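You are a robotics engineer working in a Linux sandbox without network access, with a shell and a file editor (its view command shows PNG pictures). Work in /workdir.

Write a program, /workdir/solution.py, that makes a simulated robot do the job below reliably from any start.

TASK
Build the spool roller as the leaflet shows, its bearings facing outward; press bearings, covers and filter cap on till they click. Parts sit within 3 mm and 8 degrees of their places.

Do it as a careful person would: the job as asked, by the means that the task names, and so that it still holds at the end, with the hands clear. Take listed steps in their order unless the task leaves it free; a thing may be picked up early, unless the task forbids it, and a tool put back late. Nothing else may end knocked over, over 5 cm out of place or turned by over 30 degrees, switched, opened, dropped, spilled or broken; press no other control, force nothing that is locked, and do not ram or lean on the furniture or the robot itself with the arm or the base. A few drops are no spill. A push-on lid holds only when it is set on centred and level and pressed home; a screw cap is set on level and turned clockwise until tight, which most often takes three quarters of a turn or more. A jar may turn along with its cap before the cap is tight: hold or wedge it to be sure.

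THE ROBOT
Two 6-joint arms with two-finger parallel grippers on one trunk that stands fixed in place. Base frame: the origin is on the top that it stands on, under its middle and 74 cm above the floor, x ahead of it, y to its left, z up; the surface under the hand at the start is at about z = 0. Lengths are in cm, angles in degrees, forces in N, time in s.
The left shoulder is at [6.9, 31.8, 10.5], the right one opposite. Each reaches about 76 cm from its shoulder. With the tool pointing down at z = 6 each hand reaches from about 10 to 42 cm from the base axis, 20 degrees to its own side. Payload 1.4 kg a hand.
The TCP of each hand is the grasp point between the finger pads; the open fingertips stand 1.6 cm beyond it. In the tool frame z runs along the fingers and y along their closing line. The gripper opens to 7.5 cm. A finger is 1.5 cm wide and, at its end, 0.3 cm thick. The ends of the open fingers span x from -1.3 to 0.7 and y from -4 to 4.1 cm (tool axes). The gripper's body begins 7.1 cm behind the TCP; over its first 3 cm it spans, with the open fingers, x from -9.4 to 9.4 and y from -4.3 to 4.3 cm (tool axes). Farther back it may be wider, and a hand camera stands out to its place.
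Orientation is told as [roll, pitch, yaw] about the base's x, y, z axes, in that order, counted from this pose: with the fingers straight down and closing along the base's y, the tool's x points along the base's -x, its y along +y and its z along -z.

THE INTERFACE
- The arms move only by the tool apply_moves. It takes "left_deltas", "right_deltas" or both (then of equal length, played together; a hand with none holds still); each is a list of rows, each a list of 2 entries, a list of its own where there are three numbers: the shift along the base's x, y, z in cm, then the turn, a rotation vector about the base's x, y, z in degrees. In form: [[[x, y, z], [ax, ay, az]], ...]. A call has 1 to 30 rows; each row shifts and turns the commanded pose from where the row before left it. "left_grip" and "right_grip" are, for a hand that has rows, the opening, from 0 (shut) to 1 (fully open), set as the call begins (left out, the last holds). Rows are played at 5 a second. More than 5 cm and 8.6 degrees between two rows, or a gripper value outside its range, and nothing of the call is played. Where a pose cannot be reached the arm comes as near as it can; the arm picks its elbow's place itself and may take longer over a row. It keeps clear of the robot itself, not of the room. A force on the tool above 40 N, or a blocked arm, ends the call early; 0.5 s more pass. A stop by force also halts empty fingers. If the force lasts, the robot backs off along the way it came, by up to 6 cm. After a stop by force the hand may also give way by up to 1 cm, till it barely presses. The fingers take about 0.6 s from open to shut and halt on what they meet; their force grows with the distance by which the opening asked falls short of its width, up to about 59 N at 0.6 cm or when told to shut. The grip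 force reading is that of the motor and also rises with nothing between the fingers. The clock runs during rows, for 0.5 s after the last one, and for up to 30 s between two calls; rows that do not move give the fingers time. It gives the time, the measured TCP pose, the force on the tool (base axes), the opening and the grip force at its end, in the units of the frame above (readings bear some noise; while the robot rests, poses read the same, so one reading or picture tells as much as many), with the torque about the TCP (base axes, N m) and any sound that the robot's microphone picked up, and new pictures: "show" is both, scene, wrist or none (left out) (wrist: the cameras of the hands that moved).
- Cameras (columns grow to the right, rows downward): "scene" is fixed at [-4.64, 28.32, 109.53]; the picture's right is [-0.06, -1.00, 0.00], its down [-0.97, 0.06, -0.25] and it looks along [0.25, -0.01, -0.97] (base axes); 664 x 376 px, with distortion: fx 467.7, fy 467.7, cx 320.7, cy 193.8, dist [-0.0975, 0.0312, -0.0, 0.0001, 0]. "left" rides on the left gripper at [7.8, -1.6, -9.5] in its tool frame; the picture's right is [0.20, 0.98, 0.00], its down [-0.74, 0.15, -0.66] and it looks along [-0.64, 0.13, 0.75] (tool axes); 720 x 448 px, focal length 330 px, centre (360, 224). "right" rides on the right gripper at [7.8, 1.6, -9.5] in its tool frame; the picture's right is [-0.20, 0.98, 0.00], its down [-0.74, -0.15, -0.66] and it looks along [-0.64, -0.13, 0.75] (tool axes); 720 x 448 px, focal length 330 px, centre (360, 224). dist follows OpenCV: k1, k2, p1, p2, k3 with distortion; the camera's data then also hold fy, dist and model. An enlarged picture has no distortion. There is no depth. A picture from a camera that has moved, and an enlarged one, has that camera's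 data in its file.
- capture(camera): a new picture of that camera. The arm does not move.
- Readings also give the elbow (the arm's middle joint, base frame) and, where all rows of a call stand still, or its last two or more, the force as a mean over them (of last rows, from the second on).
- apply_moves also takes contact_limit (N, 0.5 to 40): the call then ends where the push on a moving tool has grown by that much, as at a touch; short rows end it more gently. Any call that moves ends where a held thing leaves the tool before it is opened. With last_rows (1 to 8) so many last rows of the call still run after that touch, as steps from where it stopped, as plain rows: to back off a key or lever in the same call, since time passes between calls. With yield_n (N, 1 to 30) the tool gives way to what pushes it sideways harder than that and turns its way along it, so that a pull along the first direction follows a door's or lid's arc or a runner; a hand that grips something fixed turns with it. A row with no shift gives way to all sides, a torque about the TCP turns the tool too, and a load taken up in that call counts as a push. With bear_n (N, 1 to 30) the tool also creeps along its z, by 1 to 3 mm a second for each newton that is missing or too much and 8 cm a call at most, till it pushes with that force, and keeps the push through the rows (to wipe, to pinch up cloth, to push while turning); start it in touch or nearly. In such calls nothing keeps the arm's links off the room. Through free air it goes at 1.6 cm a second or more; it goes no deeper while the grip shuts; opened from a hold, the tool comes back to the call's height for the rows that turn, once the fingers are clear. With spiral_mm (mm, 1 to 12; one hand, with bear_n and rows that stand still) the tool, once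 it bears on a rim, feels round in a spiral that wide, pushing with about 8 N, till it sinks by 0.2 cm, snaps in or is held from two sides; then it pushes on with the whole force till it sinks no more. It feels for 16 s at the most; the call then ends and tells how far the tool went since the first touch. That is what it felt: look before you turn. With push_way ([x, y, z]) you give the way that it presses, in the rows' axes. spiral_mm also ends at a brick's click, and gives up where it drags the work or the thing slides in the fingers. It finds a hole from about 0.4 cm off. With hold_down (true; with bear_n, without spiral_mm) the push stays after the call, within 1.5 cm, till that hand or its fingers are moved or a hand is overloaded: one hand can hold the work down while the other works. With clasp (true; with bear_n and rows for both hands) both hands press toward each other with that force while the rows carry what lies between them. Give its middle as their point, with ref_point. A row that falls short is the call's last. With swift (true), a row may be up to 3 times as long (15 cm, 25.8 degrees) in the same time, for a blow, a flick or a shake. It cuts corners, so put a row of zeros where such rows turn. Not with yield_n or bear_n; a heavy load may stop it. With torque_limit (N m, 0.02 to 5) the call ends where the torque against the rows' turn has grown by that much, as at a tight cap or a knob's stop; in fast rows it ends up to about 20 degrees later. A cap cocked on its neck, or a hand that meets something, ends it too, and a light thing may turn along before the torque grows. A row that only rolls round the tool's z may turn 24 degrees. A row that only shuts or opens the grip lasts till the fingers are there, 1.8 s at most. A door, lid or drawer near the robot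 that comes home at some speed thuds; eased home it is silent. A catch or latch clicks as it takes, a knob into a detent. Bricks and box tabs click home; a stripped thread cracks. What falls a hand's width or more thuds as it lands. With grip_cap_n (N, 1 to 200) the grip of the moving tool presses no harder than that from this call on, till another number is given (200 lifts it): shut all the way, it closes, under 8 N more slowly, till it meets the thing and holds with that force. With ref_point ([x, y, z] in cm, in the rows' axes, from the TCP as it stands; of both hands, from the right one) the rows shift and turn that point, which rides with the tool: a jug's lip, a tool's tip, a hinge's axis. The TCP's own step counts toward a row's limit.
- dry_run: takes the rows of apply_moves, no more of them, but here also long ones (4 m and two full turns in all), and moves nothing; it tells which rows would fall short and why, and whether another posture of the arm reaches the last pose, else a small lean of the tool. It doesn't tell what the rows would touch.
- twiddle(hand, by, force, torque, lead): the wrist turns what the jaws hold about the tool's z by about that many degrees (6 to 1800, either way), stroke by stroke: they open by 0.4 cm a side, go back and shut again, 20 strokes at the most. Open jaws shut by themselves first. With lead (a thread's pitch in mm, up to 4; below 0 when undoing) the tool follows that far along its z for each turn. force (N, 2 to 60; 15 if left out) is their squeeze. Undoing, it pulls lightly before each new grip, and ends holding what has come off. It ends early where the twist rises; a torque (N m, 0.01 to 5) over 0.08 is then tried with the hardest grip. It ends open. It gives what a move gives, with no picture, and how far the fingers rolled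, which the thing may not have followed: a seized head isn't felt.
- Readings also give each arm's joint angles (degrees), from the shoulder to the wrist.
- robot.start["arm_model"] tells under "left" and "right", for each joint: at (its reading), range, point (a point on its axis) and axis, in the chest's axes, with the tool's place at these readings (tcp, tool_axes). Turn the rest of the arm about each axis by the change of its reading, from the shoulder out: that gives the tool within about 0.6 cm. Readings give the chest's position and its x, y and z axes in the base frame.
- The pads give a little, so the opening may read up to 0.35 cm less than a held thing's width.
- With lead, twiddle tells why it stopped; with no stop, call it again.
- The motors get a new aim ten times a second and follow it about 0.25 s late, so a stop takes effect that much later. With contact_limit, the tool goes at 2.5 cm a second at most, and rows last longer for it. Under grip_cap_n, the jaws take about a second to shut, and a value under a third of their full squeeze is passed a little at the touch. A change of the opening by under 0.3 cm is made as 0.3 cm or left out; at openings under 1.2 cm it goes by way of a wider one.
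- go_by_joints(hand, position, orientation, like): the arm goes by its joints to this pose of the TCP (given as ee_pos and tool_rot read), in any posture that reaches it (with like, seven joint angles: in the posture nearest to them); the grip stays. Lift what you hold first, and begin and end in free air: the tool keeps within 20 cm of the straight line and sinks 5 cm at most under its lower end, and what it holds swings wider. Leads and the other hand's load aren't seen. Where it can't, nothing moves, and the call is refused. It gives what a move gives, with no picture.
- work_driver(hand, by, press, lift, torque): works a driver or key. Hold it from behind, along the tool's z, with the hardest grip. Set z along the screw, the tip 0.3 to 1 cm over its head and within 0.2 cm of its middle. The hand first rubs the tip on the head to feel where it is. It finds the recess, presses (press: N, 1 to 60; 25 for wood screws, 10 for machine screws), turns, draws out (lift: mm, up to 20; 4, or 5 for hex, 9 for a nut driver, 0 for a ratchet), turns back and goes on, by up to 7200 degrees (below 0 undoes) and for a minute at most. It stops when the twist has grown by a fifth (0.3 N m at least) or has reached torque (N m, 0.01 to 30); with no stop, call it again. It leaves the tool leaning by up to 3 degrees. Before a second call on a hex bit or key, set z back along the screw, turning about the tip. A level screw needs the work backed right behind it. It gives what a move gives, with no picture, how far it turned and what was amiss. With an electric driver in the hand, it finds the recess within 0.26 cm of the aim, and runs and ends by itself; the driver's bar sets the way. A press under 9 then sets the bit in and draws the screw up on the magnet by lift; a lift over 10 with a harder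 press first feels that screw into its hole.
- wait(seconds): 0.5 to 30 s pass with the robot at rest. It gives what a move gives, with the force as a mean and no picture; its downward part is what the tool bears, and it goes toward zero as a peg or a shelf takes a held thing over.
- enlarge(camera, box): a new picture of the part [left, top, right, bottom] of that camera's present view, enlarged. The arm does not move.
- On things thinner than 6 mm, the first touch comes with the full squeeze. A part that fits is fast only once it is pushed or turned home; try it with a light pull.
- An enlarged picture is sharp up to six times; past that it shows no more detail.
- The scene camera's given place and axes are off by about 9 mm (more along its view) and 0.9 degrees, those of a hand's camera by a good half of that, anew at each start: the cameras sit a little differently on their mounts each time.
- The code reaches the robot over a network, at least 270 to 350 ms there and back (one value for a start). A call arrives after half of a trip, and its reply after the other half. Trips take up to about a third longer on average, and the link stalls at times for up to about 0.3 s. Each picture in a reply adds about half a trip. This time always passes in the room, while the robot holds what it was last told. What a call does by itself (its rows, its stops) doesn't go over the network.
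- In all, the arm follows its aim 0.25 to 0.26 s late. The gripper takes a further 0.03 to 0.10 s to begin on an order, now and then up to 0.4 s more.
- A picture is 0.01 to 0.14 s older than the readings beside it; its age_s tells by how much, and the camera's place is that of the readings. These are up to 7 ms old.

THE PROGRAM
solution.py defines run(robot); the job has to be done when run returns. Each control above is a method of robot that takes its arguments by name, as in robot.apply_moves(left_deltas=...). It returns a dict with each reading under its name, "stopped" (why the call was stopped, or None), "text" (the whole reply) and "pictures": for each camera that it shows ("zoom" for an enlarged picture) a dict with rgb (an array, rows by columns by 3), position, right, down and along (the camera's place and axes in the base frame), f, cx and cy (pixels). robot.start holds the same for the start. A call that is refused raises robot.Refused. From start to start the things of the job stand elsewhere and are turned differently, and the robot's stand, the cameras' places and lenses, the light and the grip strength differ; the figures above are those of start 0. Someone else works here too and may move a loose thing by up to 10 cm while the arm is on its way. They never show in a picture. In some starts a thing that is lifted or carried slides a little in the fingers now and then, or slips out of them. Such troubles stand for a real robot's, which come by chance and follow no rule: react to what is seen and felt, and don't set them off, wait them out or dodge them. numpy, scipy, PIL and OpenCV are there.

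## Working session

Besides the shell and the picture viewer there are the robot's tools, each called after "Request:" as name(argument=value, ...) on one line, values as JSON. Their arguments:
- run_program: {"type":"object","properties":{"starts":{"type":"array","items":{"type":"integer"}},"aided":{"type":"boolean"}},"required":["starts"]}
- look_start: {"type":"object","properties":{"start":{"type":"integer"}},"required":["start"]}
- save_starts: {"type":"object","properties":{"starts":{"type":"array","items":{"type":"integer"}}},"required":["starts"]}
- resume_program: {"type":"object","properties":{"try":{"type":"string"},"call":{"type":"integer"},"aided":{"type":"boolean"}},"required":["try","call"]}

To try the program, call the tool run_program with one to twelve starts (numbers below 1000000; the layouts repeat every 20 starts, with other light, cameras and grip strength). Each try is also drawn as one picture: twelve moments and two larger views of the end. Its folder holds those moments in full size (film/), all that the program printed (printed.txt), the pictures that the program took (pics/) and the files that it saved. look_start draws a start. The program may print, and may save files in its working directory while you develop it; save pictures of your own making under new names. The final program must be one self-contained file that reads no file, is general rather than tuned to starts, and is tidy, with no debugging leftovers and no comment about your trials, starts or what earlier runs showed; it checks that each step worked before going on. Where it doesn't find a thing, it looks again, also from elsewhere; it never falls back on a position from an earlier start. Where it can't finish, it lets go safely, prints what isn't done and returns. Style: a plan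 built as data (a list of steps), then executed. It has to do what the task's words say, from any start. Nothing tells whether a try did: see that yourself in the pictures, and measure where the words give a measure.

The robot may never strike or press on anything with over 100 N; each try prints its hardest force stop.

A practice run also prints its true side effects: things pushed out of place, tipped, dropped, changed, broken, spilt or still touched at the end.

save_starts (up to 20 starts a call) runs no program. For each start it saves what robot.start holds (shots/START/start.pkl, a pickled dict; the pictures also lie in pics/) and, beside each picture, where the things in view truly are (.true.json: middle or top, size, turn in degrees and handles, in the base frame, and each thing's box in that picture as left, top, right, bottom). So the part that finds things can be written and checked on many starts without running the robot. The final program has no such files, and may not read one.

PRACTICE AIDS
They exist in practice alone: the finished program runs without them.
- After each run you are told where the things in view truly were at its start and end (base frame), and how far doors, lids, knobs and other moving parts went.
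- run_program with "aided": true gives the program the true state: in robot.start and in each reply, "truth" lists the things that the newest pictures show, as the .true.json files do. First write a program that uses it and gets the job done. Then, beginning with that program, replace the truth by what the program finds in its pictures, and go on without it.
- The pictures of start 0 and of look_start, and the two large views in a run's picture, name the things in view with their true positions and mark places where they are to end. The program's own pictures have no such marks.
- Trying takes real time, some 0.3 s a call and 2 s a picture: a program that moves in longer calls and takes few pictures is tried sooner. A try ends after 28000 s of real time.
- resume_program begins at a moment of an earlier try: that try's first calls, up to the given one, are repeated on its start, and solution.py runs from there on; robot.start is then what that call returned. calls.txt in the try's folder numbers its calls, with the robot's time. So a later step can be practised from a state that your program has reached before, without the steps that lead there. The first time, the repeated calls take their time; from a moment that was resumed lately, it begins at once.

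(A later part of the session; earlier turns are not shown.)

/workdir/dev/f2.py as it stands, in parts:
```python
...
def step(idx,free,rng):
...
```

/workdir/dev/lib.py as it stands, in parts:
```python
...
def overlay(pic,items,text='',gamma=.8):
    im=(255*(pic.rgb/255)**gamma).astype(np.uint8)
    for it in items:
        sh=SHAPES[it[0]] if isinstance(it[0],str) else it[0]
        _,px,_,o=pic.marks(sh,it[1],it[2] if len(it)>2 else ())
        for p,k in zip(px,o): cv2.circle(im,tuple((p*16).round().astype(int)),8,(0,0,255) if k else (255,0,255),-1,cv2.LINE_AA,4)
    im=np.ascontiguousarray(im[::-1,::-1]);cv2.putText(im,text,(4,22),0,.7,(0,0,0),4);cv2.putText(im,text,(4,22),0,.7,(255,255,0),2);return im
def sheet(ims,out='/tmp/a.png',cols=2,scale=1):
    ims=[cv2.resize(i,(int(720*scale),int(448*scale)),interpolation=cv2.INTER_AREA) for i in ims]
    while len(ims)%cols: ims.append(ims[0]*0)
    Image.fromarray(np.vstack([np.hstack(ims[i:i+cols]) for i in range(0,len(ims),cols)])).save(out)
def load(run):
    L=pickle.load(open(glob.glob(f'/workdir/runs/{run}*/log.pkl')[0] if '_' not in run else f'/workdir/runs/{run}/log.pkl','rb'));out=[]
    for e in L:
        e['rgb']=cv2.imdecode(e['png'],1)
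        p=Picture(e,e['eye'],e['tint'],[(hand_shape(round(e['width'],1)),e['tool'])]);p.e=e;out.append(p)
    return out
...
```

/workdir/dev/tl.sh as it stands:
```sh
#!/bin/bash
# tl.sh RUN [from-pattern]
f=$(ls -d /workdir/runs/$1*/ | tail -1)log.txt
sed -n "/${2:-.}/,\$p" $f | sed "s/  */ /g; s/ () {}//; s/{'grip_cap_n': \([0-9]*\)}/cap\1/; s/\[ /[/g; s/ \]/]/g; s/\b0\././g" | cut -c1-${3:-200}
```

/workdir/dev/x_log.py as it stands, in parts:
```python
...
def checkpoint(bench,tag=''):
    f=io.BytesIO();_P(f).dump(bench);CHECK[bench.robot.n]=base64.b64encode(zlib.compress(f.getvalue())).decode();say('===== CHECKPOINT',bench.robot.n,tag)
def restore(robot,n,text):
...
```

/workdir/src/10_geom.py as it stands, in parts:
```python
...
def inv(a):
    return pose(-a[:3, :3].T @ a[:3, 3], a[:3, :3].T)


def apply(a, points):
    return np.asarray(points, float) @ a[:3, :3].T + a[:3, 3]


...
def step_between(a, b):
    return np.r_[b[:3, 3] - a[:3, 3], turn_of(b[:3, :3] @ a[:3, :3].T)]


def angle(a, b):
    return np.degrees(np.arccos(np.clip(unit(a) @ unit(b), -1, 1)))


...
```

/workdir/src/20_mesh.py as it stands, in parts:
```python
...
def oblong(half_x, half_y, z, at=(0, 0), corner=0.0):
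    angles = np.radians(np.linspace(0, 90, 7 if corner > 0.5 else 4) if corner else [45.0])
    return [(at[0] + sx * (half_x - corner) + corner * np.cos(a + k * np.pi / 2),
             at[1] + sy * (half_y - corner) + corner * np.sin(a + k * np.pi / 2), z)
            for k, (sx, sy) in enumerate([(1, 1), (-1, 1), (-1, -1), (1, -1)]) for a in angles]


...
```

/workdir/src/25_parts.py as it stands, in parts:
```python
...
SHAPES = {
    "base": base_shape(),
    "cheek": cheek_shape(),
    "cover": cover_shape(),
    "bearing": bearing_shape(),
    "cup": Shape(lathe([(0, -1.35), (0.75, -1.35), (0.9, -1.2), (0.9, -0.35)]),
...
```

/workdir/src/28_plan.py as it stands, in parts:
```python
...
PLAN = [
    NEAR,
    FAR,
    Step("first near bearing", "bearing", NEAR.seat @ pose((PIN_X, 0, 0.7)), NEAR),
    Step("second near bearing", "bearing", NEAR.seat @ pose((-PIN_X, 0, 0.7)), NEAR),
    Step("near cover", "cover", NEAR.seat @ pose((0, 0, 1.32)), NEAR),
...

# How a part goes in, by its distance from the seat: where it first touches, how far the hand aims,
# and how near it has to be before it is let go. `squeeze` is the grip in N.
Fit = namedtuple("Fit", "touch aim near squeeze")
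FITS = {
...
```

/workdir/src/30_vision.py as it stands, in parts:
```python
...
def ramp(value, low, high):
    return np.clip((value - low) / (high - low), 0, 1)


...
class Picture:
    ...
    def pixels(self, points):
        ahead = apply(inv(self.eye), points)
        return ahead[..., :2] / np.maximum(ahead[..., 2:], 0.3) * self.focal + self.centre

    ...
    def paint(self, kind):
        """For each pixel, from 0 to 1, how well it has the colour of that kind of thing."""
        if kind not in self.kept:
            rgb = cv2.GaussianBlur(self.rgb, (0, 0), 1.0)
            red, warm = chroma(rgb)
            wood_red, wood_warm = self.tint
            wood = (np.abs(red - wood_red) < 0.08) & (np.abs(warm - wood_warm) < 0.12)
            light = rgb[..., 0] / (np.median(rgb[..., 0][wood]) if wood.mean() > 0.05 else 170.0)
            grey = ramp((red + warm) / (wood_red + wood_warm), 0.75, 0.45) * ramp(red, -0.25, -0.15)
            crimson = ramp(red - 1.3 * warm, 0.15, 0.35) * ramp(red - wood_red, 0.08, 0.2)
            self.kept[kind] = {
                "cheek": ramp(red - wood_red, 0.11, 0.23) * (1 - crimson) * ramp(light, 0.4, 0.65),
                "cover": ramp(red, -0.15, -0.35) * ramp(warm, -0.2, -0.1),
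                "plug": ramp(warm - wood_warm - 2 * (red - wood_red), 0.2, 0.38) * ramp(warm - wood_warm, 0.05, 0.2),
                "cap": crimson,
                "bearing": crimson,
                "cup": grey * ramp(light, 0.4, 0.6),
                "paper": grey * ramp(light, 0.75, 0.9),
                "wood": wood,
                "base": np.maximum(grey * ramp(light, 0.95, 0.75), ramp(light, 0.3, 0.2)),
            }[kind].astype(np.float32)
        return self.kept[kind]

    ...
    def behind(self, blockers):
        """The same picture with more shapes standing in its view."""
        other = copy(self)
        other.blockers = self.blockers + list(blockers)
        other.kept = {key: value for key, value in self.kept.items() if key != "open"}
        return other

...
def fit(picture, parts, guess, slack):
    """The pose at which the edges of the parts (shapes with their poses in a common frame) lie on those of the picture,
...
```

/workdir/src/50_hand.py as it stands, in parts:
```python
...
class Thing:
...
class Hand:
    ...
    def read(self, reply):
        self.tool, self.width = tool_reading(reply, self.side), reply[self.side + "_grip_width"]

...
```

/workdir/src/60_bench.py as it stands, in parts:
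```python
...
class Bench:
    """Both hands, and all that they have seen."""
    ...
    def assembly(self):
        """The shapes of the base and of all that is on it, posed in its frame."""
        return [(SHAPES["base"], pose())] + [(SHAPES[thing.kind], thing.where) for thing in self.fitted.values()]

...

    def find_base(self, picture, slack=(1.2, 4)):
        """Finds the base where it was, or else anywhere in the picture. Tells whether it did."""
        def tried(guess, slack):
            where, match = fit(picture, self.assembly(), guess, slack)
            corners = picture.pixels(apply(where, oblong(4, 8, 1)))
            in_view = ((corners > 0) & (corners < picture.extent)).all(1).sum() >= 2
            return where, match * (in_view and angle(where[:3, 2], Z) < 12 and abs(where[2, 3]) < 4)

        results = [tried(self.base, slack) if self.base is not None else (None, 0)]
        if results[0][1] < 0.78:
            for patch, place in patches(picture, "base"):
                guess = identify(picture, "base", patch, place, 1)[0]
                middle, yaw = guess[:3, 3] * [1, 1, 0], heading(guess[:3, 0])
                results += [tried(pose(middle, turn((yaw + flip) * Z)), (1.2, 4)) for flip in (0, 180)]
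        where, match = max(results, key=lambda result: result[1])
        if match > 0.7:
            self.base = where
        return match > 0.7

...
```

Request:
run_program(starts=[0,2,5], aided=true)

```text
start 0: the program ran to its end; ended at 377 s after 213 calls; force stops 0; side effects: none; picture: runs/017_start0/film.png
truly, at the start (base frame, cm): roller cheek middle [20.0, 43.8, 1.8], turned -3.0 degrees; roller cheek middle [35.5, 47.5, 2.6], turned -90.0 degrees; filter cup middle [39.6, 61.3, 2.2], turned 123.0 degrees; felt plug middle [42.1, 49.9, 1.3], turned 112.0 degrees; skate bearing middle [24.3, 9.0, 2.0], turned -90.0 degrees; skate bearing middle [24.3, 3.3, 2.0], turned -90.0 degrees; bearing cover middle [36.6, 6.8, 2.2], turned 95.0 degrees; skate bearing middle [24.3, -2.4, 2.0], turned -90.0 degrees; skate bearing middle [24.3, -8.1, 2.0], turned -90.0 degrees; bearing cover middle [36.4, -10.5, 1.5], turned -22.0 degrees; filter cap middle [33.2, 59.8, 2.0], turned -145.0 degrees; blue shorts middle [43.9, -27.2, 3.2], its own corners (two of the hem, then the upper outer ends) [[39.9, -32.0, 0.1], [50.9, -30.1, 0.1], [52.6, -32.3, 2.6], [39.6, -36.3, 0.5]], the middle of its top edge [52.4, -28.0, 4.5], 19% lying open; cheek board middle [30.8, 51.5, 0.8], turned -90.0 degrees; yellow t-shirt middle [42.9, 77.6, 3.5], its own corners (two of the hem, then the upper outer ends) [[36.9, 75.2, 0.1], [42.0, 79.9, 0.1], [53.5, 76.5, 0.1], [45.4, 73.7, 0.1]], the middle of its top edge [44.5, 75.5, 7.7], 17% lying open; bearing board middle [30.8, 0.5, 1.0], turned -90.0 degrees; roller base middle [28.8, 26.0, 2.3], turned -90.0 degrees
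truly, at the end (base frame, cm): roller cheek middle [25.6, 28.8, 3.4], turned -90.0 degrees; roller cheek middle [31.9, 28.8, 3.5], turned 90.0 degrees; filter cup middle [39.6, 61.3, 2.2], turned 123.0 degrees; felt plug middle [42.1, 49.9, 1.3], turned 112.0 degrees; skate bearing middle [25.1, 24.3, 4.1], turned 88.0 degrees; skate bearing middle [24.3, 3.3, 2.0], turned -90.0 degrees; bearing cover middle [36.6, 6.8, 2.2], turned 95.0 degrees; skate bearing middle [24.3, -2.4, 2.0], turned -90.0 degrees; skate bearing middle [24.3, -8.1, 2.0], turned -90.0 degrees; bearing cover middle [36.4, -10.5, 1.5], turned -22.0 degrees; filter cap middle [33.2, 59.8, 2.0], turned -145.0 degrees; roller base middle [28.8, 26.0, 2.3], turned -90.0 degrees; bearing board middle [30.8, 0.5, 1.0], turned -90.0 degrees; blue shorts middle [43.9, -27.2, 3.2], its own corners (two of the hem, then the upper outer ends) [[39.9, -32.0, 0.1], [50.9, -30.1, 0.1], [52.6, -32.3, 2.6], [39.6, -36.3, 0.5]], the middle of its top edge [52.4, -28.0, 4.5], 19% lying open; cheek board middle [30.8, 51.5, 0.8], turned -90.0 degrees; roller leaflet middle [57.0, 30.9, 13.3], turned -88.0 degrees
Traceback (most recent call last):
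  File "solution.py", line 1561, in run
    try: f(Spy(robot))
         ~^^^^^^^^^^^^
  File "solution.py", line 1624, in run
    if b.clicks==n: f.pinch_bearing()
                    ~~~~~~~~~~~~~~~^^
  File "solution.py", line 1507, in pinch_bearing
    self.sight()
    ~~~~~~~~~~^^
  File "solution.py", line 1598, in g
    r=f(*a,**k)
  File "solution.py", line 1439, in sight
    raise Setback("the base is not where it was")
<run_path>.Setback: the base is not where it was

start 2: the program ran to its end; ended at 403 s after 210 calls; force stops 0; side effects: sr bearing0 is still touched; picture: runs/017_start2/film.png
truly, at the start (base frame, cm): roller cheek middle [25.4, 43.3, 2.6], turned -93.0 degrees; roller cheek middle [40.8, 41.5, 1.7], turned -95.0 degrees; filter cup middle [39.1, 58.9, 2.2], turned 140.0 degrees; skate bearing middle [24.5, 3.2, 2.0], turned -91.0 degrees; skate bearing middle [24.4, -2.5, 2.0], turned -91.0 degrees; bearing cover middle [35.0, 2.0, 2.0], turned -36.0 degrees; skate bearing middle [24.4, -8.2, 2.0], turned -91.0 degrees; skate bearing middle [24.3, -13.9, 2.0], turned -91.0 degrees; bearing cover middle [36.0, -14.9, 1.5], turned 157.0 degrees; blue shorts middle [43.9, -32.2, 3.2], its own corners (two of the hem, then the upper outer ends) [[39.9, -37.0, 0.1], [50.9, -35.1, 0.1], [52.6, -37.3, 2.6], [39.6, -41.3, 0.5]], the middle of its top edge [52.4, -33.0, 4.5], 19% lying open; roller base middle [28.8, 21.0, 2.3], turned -90.0 degrees; roller leaflet middle [56.9, 18.0, 13.3], turned -96.0 degrees; cheek board middle [30.3, 47.0, 0.8], turned -93.0 degrees; bearing board middle [30.9, -5.4, 1.0], turned -91.0 degrees; yellow t-shirt middle [42.9, 72.6, 3.5], its own corners (two of the hem, then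 the upper outer ends) [[36.9, 70.2, 0.1], [42.0, 74.9, 0.1], [53.5, 71.5, 0.1], [45.4, 68.7, 0.1]], the middle of its top edge [44.5, 70.5, 7.7], 17% lying open
truly, at the end (base frame, cm): roller cheek middle [32.0, 23.8, 3.4], turned 90.0 degrees; roller cheek middle [25.6, 23.8, 3.4], turned -90.0 degrees; filter cup middle [39.1, 58.9, 2.2], turned 140.0 degrees; skate bearing middle [23.1, 20.9, 8.8], turned -88.0 degrees; skate bearing middle [24.4, -2.5, 2.0], turned -90.0 degrees; bearing cover middle [35.0, 2.0, 2.0], turned -36.0 degrees; skate bearing middle [24.4, -8.2, 2.0], turned -90.0 degrees; skate bearing middle [24.3, -13.9, 2.0], turned -90.0 degrees; bearing cover middle [36.0, -14.9, 1.5], turned 157.0 degrees; roller base middle [28.8, 21.0, 2.3], turned -90.0 degrees; bearing board middle [30.9, -5.4, 1.0], turned -90.0 degrees; cheek board middle [30.3, 47.0, 0.8], turned -93.0 degrees; blue shorts middle [43.9, -32.2, 3.2], its own corners (two of the hem, then the upper outer ends) [[39.9, -37.0, 0.1], [50.9, -35.1, 0.1], [52.6, -37.3, 2.6], [39.6, -41.3, 0.5]], the middle of its top edge [52.4, -33.0, 4.5], 19% lying open; roller leaflet middle [56.9, 18.0, 13.3], turned -96.0 degrees
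truly, parts that move: alarm battery cover turns from 0 (shut) to 120 (open) degrees: 0 at the start, 0 to 0 on the way, 0 at the end
on.py", line 1561, in run
    try: f(Spy(robot))
         ~^^^^^^^^^^^^
  File "solution.py", line 1620, in run
    f=Fitter(b,st);f.put_in();T()
                   ~~~~~~~~^^
  File "solution.py", line 1517, in put_in
    self.line_up()
    ~~~~~~~~~~~~^^
  File "solution.py", line 1598, in g
    r=f(*a,**k)
  File "solution.py", line 1457, in line_up
    self.sight((1.2, 4))
    ~~~~~~~~~~^^^^^^^^^^
  File "solution.py", line 1598, in g
    r=f(*a,**k)
  File "solution.py", line 1439, in sight
    raise Setback("the base is not where it was")
<run_path>.Setback: the base is not where it was

start 5: the program ran to its end; ended at 176 s after 90 calls; force stops 0; side effects: sr cheek0 is still touched; picture: runs/017_start5/film.png
truly, at the start (base frame, cm): roller cheek middle [20.6, 44.0, 1.9], turned 152.0 degrees; roller cheek middle [36.3, 42.2, 2.6], turned -91.0 degrees; filter cup middle [37.7, 54.3, 2.2], turned -32.0 degrees; felt plug middle [28.8, 34.3, 2.1], turned 63.0 degrees; skate bearing middle [24.3, 4.0, 2.0], turned -90.0 degrees; skate bearing middle [24.3, -1.7, 2.0], turned -90.0 degrees; bearing cover middle [34.4, 1.5, 2.2], turned 147.0 degrees; skate bearing middle [24.3, -7.4, 2.0], turned -90.0 degrees; skate bearing middle [24.3, -13.1, 2.0], turned -90.0 degrees; bearing cover middle [39.2, -12.5, 1.5], turned 131.0 degrees; filter cap middle [32.3, 59.1, 2.0], turned -1.0 degrees; blue shorts middle [43.9, -32.2, 3.2], its own corners (two of the hem, then the upper outer ends) [[39.9, -37.0, 0.1], [50.9, -35.1, 0.1], [52.6, -37.3, 2.6], [39.6, -41.3, 0.5]], the middle of its top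 edge [52.4, -33.0, 4.5], 19% lying open; roller leaflet middle [56.6, 25.9, 13.3], turned -86.0 degrees; roller base middle [28.8, 21.0, 2.3], turned -90.0 degrees; cheek board middle [30.5, 46.6, 0.8], turned -86.0 degrees; bearing board middle [30.8, -4.5, 1.0], turned -90.0 degrees
truly, at the end (base frame, cm): roller cheek middle [25.8, 23.8, 3.5], turned -90.0 degrees; skate bearing middle [24.3, 4.0, 2.0], turned -90.0 degrees; skate bearing middle [24.3, -1.7, 2.0], turned -90.0 degrees; bearing cover middle [34.4, 1.5, 2.2], turned 147.0 degrees; skate bearing middle [24.3, -7.4, 2.0], turned -90.0 degrees; skate bearing middle [24.3, -13.1, 2.0], turned -90.0 degrees; bearing cover middle [39.2, -12.5, 1.5], turned 131.0 degrees; roller base middle [28.8, 21.0, 2.3], turned -90.0 degrees; bearing board middle [30.8, -4.5, 1.0], turned -90.0 degrees; cheek board middle [30.5, 46.6, 0.8], turned -86.0 degrees; roller leaflet middle [56.6, 25.9, 13.3], turned -86.0 degrees; blue shorts middle [43.9, -32.2, 3.2], its own corners (two of the hem, then the upper outer ends) [[39.9, -37.0, 0.1], [50.9, -35.1, 0.1], [52.6, -37.3, 2.6], [39.6, -41.3, 0.5]], the middle of its top edge [52.4, -33.0, 4.5], 19% lying open
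Traceback (most recent call last):
  File "solution.py", line 1561, in run
    try: f(Spy(robot))
         ~^^^^^^^^^^^^
  File "solution.py", line 1620, in run
    f=Fitter(b,st);f.put_in();T()
                   ~~~~~~~~^^
  File "solution.py", line 1518, in put_in
    self.feel_in()
    ~~~~~~~~~~~~^^
  File "solution.py", line 1598, in g
    r=f(*a,**k)
  File "solution.py", line 1487, in feel_in
    raise Setback(f"the {self.step.name} does not go in")
<run_path>.Setback: the near cheek does not go in
```

```bash
cd /workdir; for s in 0 2 5; do echo "--- $s"; dev/tl.sh 017_start$s . 230 | grep -E "^(=====|ROUTE|SETB|OFF|FEEL|TRUE|[A-Za-z]*Error)|heard" | sed 's/===== CHECKPOINT/==/'; done
```

```text
--- 0
== 18 begin near cheek
ROUTE cheek [('l', 2, 'edges'), ('r', 12, 'corner'), ('l', 1, 'mount')] cpu 4
== 66 in hand near cheek
OFF [.62 5.44 -.02] [-.21 .51 -.22]
OFF [-.07 2.59 .17] [.49 .21 -.11]
OFF [. 1.7 .03] [-.04 -.17 .02]
FEEL
OFF [-.16 .16 .02] [.16 -.06 .21]
== 79 is in near cheek
TRUE [('cheek', [25.7, 28.8, 3.5], 90, -90.0), (' base', [28.8, 26.0, 2.3], 0, -90.0)]
== 83 begin far cheek
ROUTE cheek [('l', 3, 'edges'), ('r', 9, 'corner'), ('l', 0, 'mount')] cpu 4
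== 126 in hand far cheek
OFF [-.69 5.77 -.02] [-.38 .44 .29]
OFF [.24 2.68 .03] [.24 .37 .]
OFF [.08 1.82 .02] [-.09 .17 .05]
FEEL
OFF [.21 .09 .02] [.35 .05 .09]
== 137 is in far cheek
TRUE [('cheek', [25.7, 28.8, 3.5], 90, -90.0), ('cheek', [31.9, 28.8, 3.5], 90, 90.0), (' base', [28.8, 26.0, 2.3], 0, -90.0)]
== 141 begin first near bearing
ROUTE bearing [('r', 25, 'lying'), ('l', 11, 'mount')] cpu 4
== 189 in hand first near bearing
OFF [-.17 3.85 2.68] [-.58 -1.28 .18]
OFF [.04 .07 2.56] [.23 .14 .22]
OFF [.07 -.04 1.72] [-.04 .1 -.1]
FEEL
OFF [-.29 -.12 .55] [.67 -2.6 .2]
== 206 is in first near bearing
TRUE [('cheek', [25.6, 28.8, 3.4], 93, -90.0), ('aring', [25.1, 24.3, 4.1], 93, 88.0)]
SETBACK the base is not where it was
--- 2
== 18 begin near cheek
ROUTE cheek [('l', 3, 'edges'), ('r', 9, 'corner'), ('l', 0, 'mount')] cpu 4
== 78 in hand near cheek
OFF [.73 5.86 .04] [-1.8 1.26 -.47]
OFF [.03 2.48 -.05] [-.37 -.51 .24]
OFF [-.07 1.73 -.06] [.21 .09 .14]
FEEL
OFF [-.07 -.12 -.] [.14 .06 .]
== 89 is in near cheek
TRUE [('cheek', [25.6, 23.8, 3.4], 93, -90.0), (' base', [28.8, 21.0, 2.3], 0, -90.0)]
== 93 begin far cheek
ROUTE cheek [('l', 3, 'edges'), ('r', 9, 'corner'), ('l', 0, 'mount')] cpu 4
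== 143 in hand far cheek
OFF [.11 5.82 -.17] [-.71 2.63 .09]
OFF [-.03 2.79 .17] [.36 .05 -.12]
OFF [-.08 1.99 .1] [.55 -.32 -.43]
OFF [-.03 1.75 -.03] [.17 -.09 .]
FEEL
OFF [.16 -.12 .12] [.15 -.12 .41]
== 159 is in far cheek
TRUE [('cheek', [32.0, 23.8, 3.4], 93, 90.0), ('cheek', [25.6, 23.8, 3.4], 93, -90.0), (' base', [28.8, 21.0, 2.3], 0, -90.0)]
== 163 begin first near bearing
ROUTE bearing [('r', 31, 'lying'), ('l', 23, 'mount')] cpu 3
== 207 in hand first near bearing
SETBACK the base is not where it was
--- 5
== 18 begin near cheek
ROUTE cheek [('l', 2, 'edges'), ('r', 12, 'corner'), ('l', 1, 'mount')] cpu 3
== 69 in hand near cheek
OFF [-.25 5.78 -.86] [1.66 -.56 .16]
OFF [-.06 2.69 -.03] [.08 -.12 .26]
OFF [-.09 1.66 .02] [.16 -.08 .25]
FEEL
OFF [-.04 .43 .05] [-.02 -.1 .18]
OFF [-.03 .42 .06] [.06 -.5 .09]
OFF [-. .43 .04] [.41 -.41 -.22]
OFF [-.03 .42 .05] [.51 -.31 .05]
OFF [-.04 .4 .06] [.5 -.47 -.14]
SETBACK the near cheek does not go in
```

```bash
cd /workdir && for s in 0 2 5; do dev/tl.sh 017_start$s . 200 | grep -B9 SETBACK | grep -E "fit|pic" | cut -c1-120; echo; done; python - <<'E'
exec(open('dev/lib.py').read())
ims=[]
for s in (0,2,5):
    p=load('017_start%d'%s)[-1];f=p.e['fits'][0];its=[(k,f[2]@at) for k,at in f[0]]
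    ims.append(overlay(p,[(k,w,[(SHAPES[k2],inv(w)@w2) for k2,w2 in its if w2 is not w]) for k,w in its],str(s)))
    ims.append(np.ascontiguousarray((np.dstack([p.paint('cheek'),p.paint('base'),p.paint('base')])*255).astype(np.uint8)[::-1,::-1]))
sheet(ims)
E
```

```text
 pic 72 left f 330
 fit bas+che+che+bea match .63 at [28.84 25.52 -.25] moved [-.14 .44 .35 .36 -2.34 -.1]
 fit bas+che+che+bea match .70 at [29.07 25.77 .01] moved [.25 .21 .01 -1.82 -2.45 .21]
 fit bas+che+che+bea match .45 at [28.94 25.79 -.23] moved [.12 .23 -.23 -1.16 -1.46 .44]
 fit bas+che+che+bea match .29 at [57.94 8.86 .04] moved [-.01 -.09 .04 1.39 1.5 -.04]
 fit bas+che+che+bea match .24 at [56.67 7.52 -.] moved [-1.28 -1.44 -. .36 .12 .2]
 fit bas+che+che+bea match .24 at [-6.18 -6.06 -1.36] moved [.28 -.57 -1.36 1.12 -1.54 -1.68]
 fit bas+che+che+bea match .38 at [-5.2 -4.74 .27] moved [1.26 .76 .27 .73 5.48 -10.22]

 pic 72 left f 330
 fit bas+che+che match .70 at [28.98 20.34 .9] moved [.39 -1.42 -.07 -2.81 -4.68 -.01]
 fit bas+che+che match .47 at [28.89 18.3 1.06] moved [-.01 1.07 1.06 -2.03 -4.59 .03]
 fit bas+che+che match .36 at [28.86 17. 1.01] moved [-.04 -.22 1.01 .05 -4.45 .23]
 fit bas+che+che match .28 at [-3.47 -5.71 -.84] moved [.24 .31 -.84 -.45 -1.22 -.04]
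 fit bas+che+che match .30 at [-3.38 -5.46 -.88] moved [.33 .56 -.88 .7 1.43 -.4]
 fit bas+che+che match .27 at [55.74 -4. -.25] moved [-.31 .21 -.25 1.24 -1.76 -.03]
 fit bas+che+che match .36 at [54.35 -3.68 -.04] moved [-1.7 .53 -.04 -12.57 3.15 .09]

 pic 34 left f 330
 fit bas match .94 at [28.64 21.03 -.01] moved [. -.02 .01 -.1 -.01 .03]
 pic 35 left f 330
 fit bas match .93 at [28.63 21.05 -.01] moved [-. .02 .01 .01 .06 .08]
```

View /tmp/a.png

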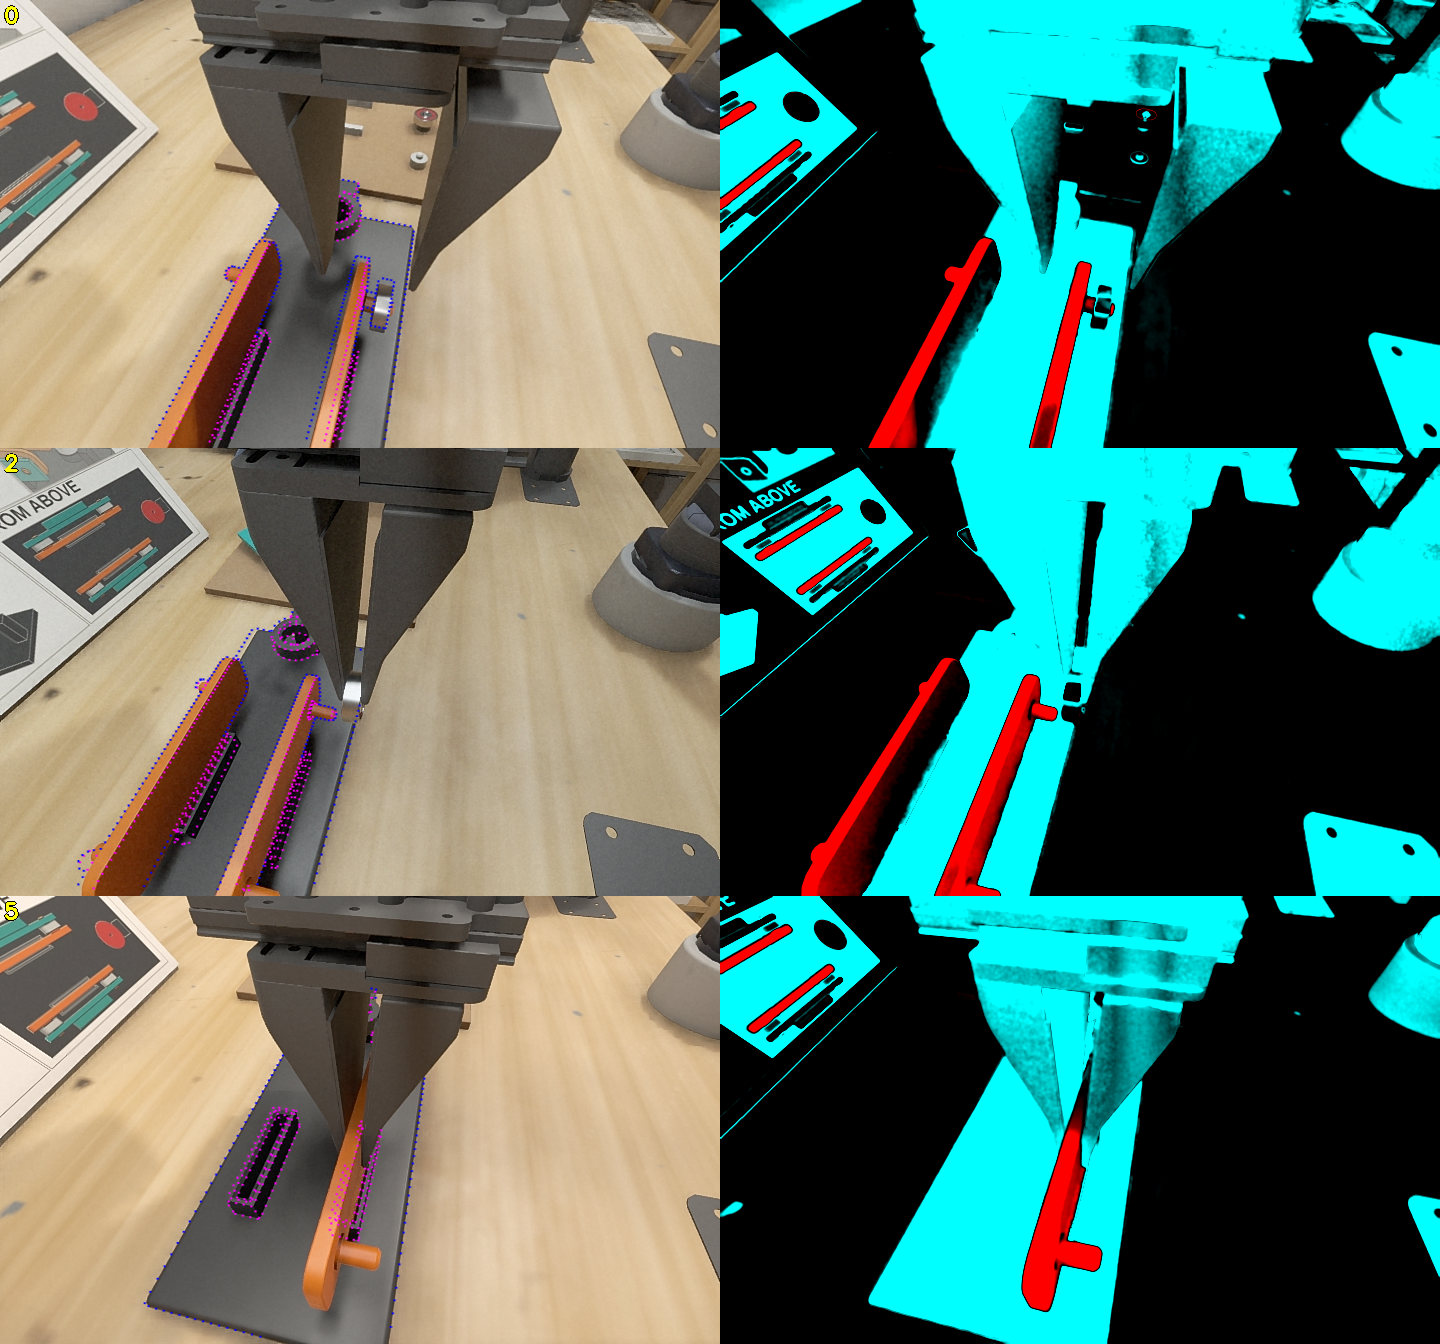

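```bash
cd /workdir && python - <<'E'
p='src/30_vision.py';s=open(p).read()
s=s.replace('"cheek": ramp(red - wood_red, 0.11, 0.23) * (1 - crimson) * ramp(light, 0.4, 0.65),','"cheek": ramp(red - wood_red, 0.11, 0.23) * (1 - crimson) * ramp(light + ramp(red, 0.5, 1), 0.4, 0.65),')
open(p,'w').write(s)
p='src/60_bench.py';s=open(p).read()
a=s.index('    def find_base(');b=s.index('        results = [tried(')
s=s[:a]+'''    def fit_assembly(self, picture, guess, slack):
        """Fits the base, and each cheek with all on its pins apart from it, for the cheeks have play in their slots.
        Gives the base's pose, the assembly in its frame, and how well they match."""
        parts = self.assembly()
        base, match = fit(picture, parts, guess, slack)
        steps = [STEP_NAMED[name] for name in self.fitted]
        roots = [0] + [[s.name for s in steps].index((step.cheek or step).name) + 1
                       if step.cheek or step.kind == "cheek" else 0 for step in steps]
        if match > 0.45 and any(roots):
            placed = [(shape, base @ at) for shape, at in parts]
            for root in sorted(set(roots), reverse=True):
                old = placed[root][1]
                group = [(shape, inv(old) @ at) for (shape, at), r in zip(placed, roots) if r == root]
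                new = fit(picture.behind(p for p, r in zip(placed, roots) if r != root), group, old, (0.2, 2.5))[0]
                placed = [(shape, new @ inv(old) @ at if r == root else at) for (shape, at), r in zip(placed, roots)]
            parts = [(shape, inv(placed[0][1]) @ at) for shape, at in placed]
            base, match = fit(picture, parts, placed[0][1], (0.01, 0.1))
        corners = picture.pixels(apply(base, oblong(4, 8, 1)))
        in_view = ((corners > 0) & (corners < picture.extent)).all(1).sum() >= 2
        return base, parts, match * (in_view and angle(base[:3, 2], Z) < 12 and abs(base[2, 3]) < 4)

    def find_base(self, picture, slack=(1.2, 4)):
        """Finds the base where it was, or else anywhere in the picture. Tells whether it did."""
'''+s[b:]
open(p,'w').write(s)
p='src/28_plan.py';s=open(p).read()
s=s.replace(''']

# How a part''',''']
STEP_NAMED = {step.name: step for step in PLAN}

# How a part''')
open(p,'w').write(s)
E
cat > dev/t_asm.py <<'E'
exec(open('/workdir/dev/lib.py').read())
for run in sys.argv[1:]:
  for n,p in enumerate(load(run)):
    F=[f for f in p.e['fits'] if f[0][0][0]=='base']
    if not F or len(F[0][0])<2 or max(f[3] for f in F)<.55: continue
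    f=F[0];b=Bench.__new__(Bench);b.fitted={st.name:Thing(k,st.seat if k=='cheek' else at) for st,(k,at) in zip(PLAN,f[0][1:])}
    t=time.time();base,parts,m=b.fit_assembly(p,f[1],f[4])
    print(run[-2:],n,p.e['side'][0],'%.2f %.2f'%(f[3],m),*[step_between(np.eye(4),inv(st.seat)@at) for st,(_,at) in zip(PLAN[:2],parts[1:])],'%.1f'%(time.time()-t))
E
python dev/t_asm.py 017_start0 017_start2 | sed 's/  */ /g; s/\b0\././g'; dev/tl.sh 017_start0 "in hand first" | grep -E "HELD|#" | head -14; dev/tl.sh 017_start5 "in hand" | grep -E "HELD|#" | head -14
```

```text
t0 47 l .90 .87 [ .02 -.1 .02 .26 -.04 -.08] .3
t0 49 l .89 .85 [-.03 -.01 .02 .01 .01 -.08] .3
t0 50 l .88 .85 [-.03 . .01 -.17 .06 .03] .3
t0 51 l .87 .84 [-.04 .03 .01 -.22 .09 .03] .3
t0 52 r .87 .00 [-.02 -.09 -.06 .09 -.1 .17] [ .01 -.08 .06 -.09 -.1 -.17] .2
t0 67 l .87 .93 [-.06 -. .03 -.36 .5 -.62] [-.01 -.04 .02 -1.09 .22 -.28] .4
t0 69 l .87 .93 [-.07 -.03 . .3 .15 .31] [-.06 -.07 .05 -.8 .36 -.04] .4
t0 70 l .87 .94 [-.04 -.02 .03 -.39 .7 -.69] [-.04 -.11 .06 -.79 .23 -.33] .4
t0 71 l .73 .89 [ .24 .15 -.19 -5.17 .32 1.71] [-.14 -.17 .18 1.94 1.02 .8 ] .4
t0 72 l .63 .85 [ .05 -.4 .15 2.16 1.12 -4.49] [ .05 . -.02 -.91 .12 -.39] .4
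t2 51 l .83 .89 [-.01 -.12 .14 2.88 .02 .28] .3
t2 53 l .79 .88 [-.06 .01 .12 2.63 -.06 -.3 ] .3
t2 54 l .81 .87 [-.06 -.01 .15 2.63 .02 -.04] .3
t2 55 l .74 .87 [-.07 .01 .13 2.8 -.01 -.14] .3
t2 56 l .73 .88 [-.08 .02 .14 2.84 -.05 -.33] .3
t2 57 r .84 .89 [-.08 -.02 .11 1.72 .1 -.08] [ .1 .04 -.08 -1.43 .07 .33] .2
t2 72 l .70 .91 [-.21 .19 .21 2.9 .38 -.46] [ .27 .4 -.16 .32 .32 .02] .4
 #191 t342 l 35 (None,) {} [23.25 24.37 10.29] err [-.08 -.1 .21] F [. 1.1 .3] w .64 30.3 
HELD left slip [-.07 .01 .43 .13 .21 .73]
 #194 t345 l 3 [23.22 24.19 8.64] err [-.17 .09 .13] F [-.6 .6 .1] w .64 30.5 
 #195 t346 l 4 [23.36 24.1 6.62] err [-.03 . .11] F [.2 .4 .1] w .64 30.9 
 #197 t348 l 2 [23.89 24.19 6.37] err [-.28 .08 -.16] F [. -.8 -1.3] w .64 30.6 
 #198 t349 l 2 [24.26 24.16 6.5] err [-.18 .14 -.19] F [-1.1 .1 -.9] w .64 30.3 
 #199 t351 l 2 [24.26 24.08 6.5] err [-.09 .11 -.23] F [. -.6 -.3] w .64 29.8 
 #200 t352 l 2 [24.18 24.12 6.51] err [-.08 .13 -.25] F [. .8 -.5] w .64 30.9 
 #202 t355 l 9 [24.78 24.18 6.53] err [-.95 .26 -.19] F [-2.3 .9 -.8] w .64 30.8 
 #203 t359 l 15 [24.78 24.24 6.41] err [-.95 .32 -.31] F [-1.6 -.8 -.1] w .64 30.8 
 #204 t363 l 15 [24.93 24.02 6.43] err [-.8 .1 -.29] F [-.9 -1.2 -.6] w .64 30.2 
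 #205 t367 l 15 [25.57 24.05 6.54] err [-.16 .13 -.18] F [.1 -.5 .2] w .64 30.9 
 #207 t370 l 2 [25.48 24.03 6.53] err [-.1 .11 -.2] F [.3 -.6 -.4] w .64 30.3 
 #208 t371 l 2 (1.1400000000000001,) cap200 [25.47 24.03 6.55] err [-.11 .11 -.18] F [1.3 -.3 -.1] w 1.15 .1 
 #70 t143 l 14 (None,) {} [27.16 24.05 10.66] err [-.11 -.12 -.19] F [.7 .4 .1] w .53 34.4 
HELD left slip [. -.08 -.53 -.52 -1.38 .35]
 #73 t146 l 3 [26.4 23.77 9.32] err [.07 .06 .06] F [1.1 -.5 1.2] w .53 33.6 
 #74 t148 l 4 [26.37 23.82 7.44] err [.04 .11 .18] F [.9 -1.2 1.7] w .53 34.0 
 #76 t150 l 2 [26.36 23.81 6.67] err [.03 .07 .12] F [-2.1 1.9 -.6] w .53 34.1 
 #77 t151 l 2 [26.38 23.69 6.61] err [.08 .03 .18] F [-1.4 -.5 .5] w .53 34.3 
 #78 t152 l 2 [26.24 23.72 6.39] err [-.01 .01 .02] F [1.1 -.2 .2] w .53 34.2 
 #79 t154 l 2 [26.24 23.81 6.42] err [-.1 .09 -.1] F [-.3 .6 -.4] w .53 34.7 
 #81 t157 l 12 [26.25 23.78 5.12] err [-.07 .1 .75] F [-.3 -.8 7.4] w .53 33.7 
 #83 t162 l 15 [26.25 23.77 5.12] err [-.07 .09 .75] F [-.1 .1 8.1] w .53 34.3 
 #85 t166 l 15 [26.26 23.76 5.12] err [-.06 .08 .75] F [-1.8 -.1 6.3] w .53 34.1 
 #87 t171 l 15 [26.25 23.78 5.12] err [-.07 .1 .75] F [-.9 -1.4 7.4] w .53 34.7 
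 #89 t175 l 15 [26.24 23.8 5.11] err [-.08 .12 .74] F [-.6 -.8 6.6] w .53 33.9 
```

```bash
cd /workdir && ls && wc -l src/*.py
```

```text
dev
pics
runs
shots
solution.py
src
start0
   80 src/10_geom.py
   86 src/20_mesh.py
   66 src/25_parts.py
   35 src/28_plan.py
  314 src/30_vision.py
  158 src/40_arm.py
  126 src/45_grasps.py
  155 src/50_hand.py
  148 src/60_bench.py
  254 src/70_fetch.py
  115 src/80_mount.py
 1537 total
```

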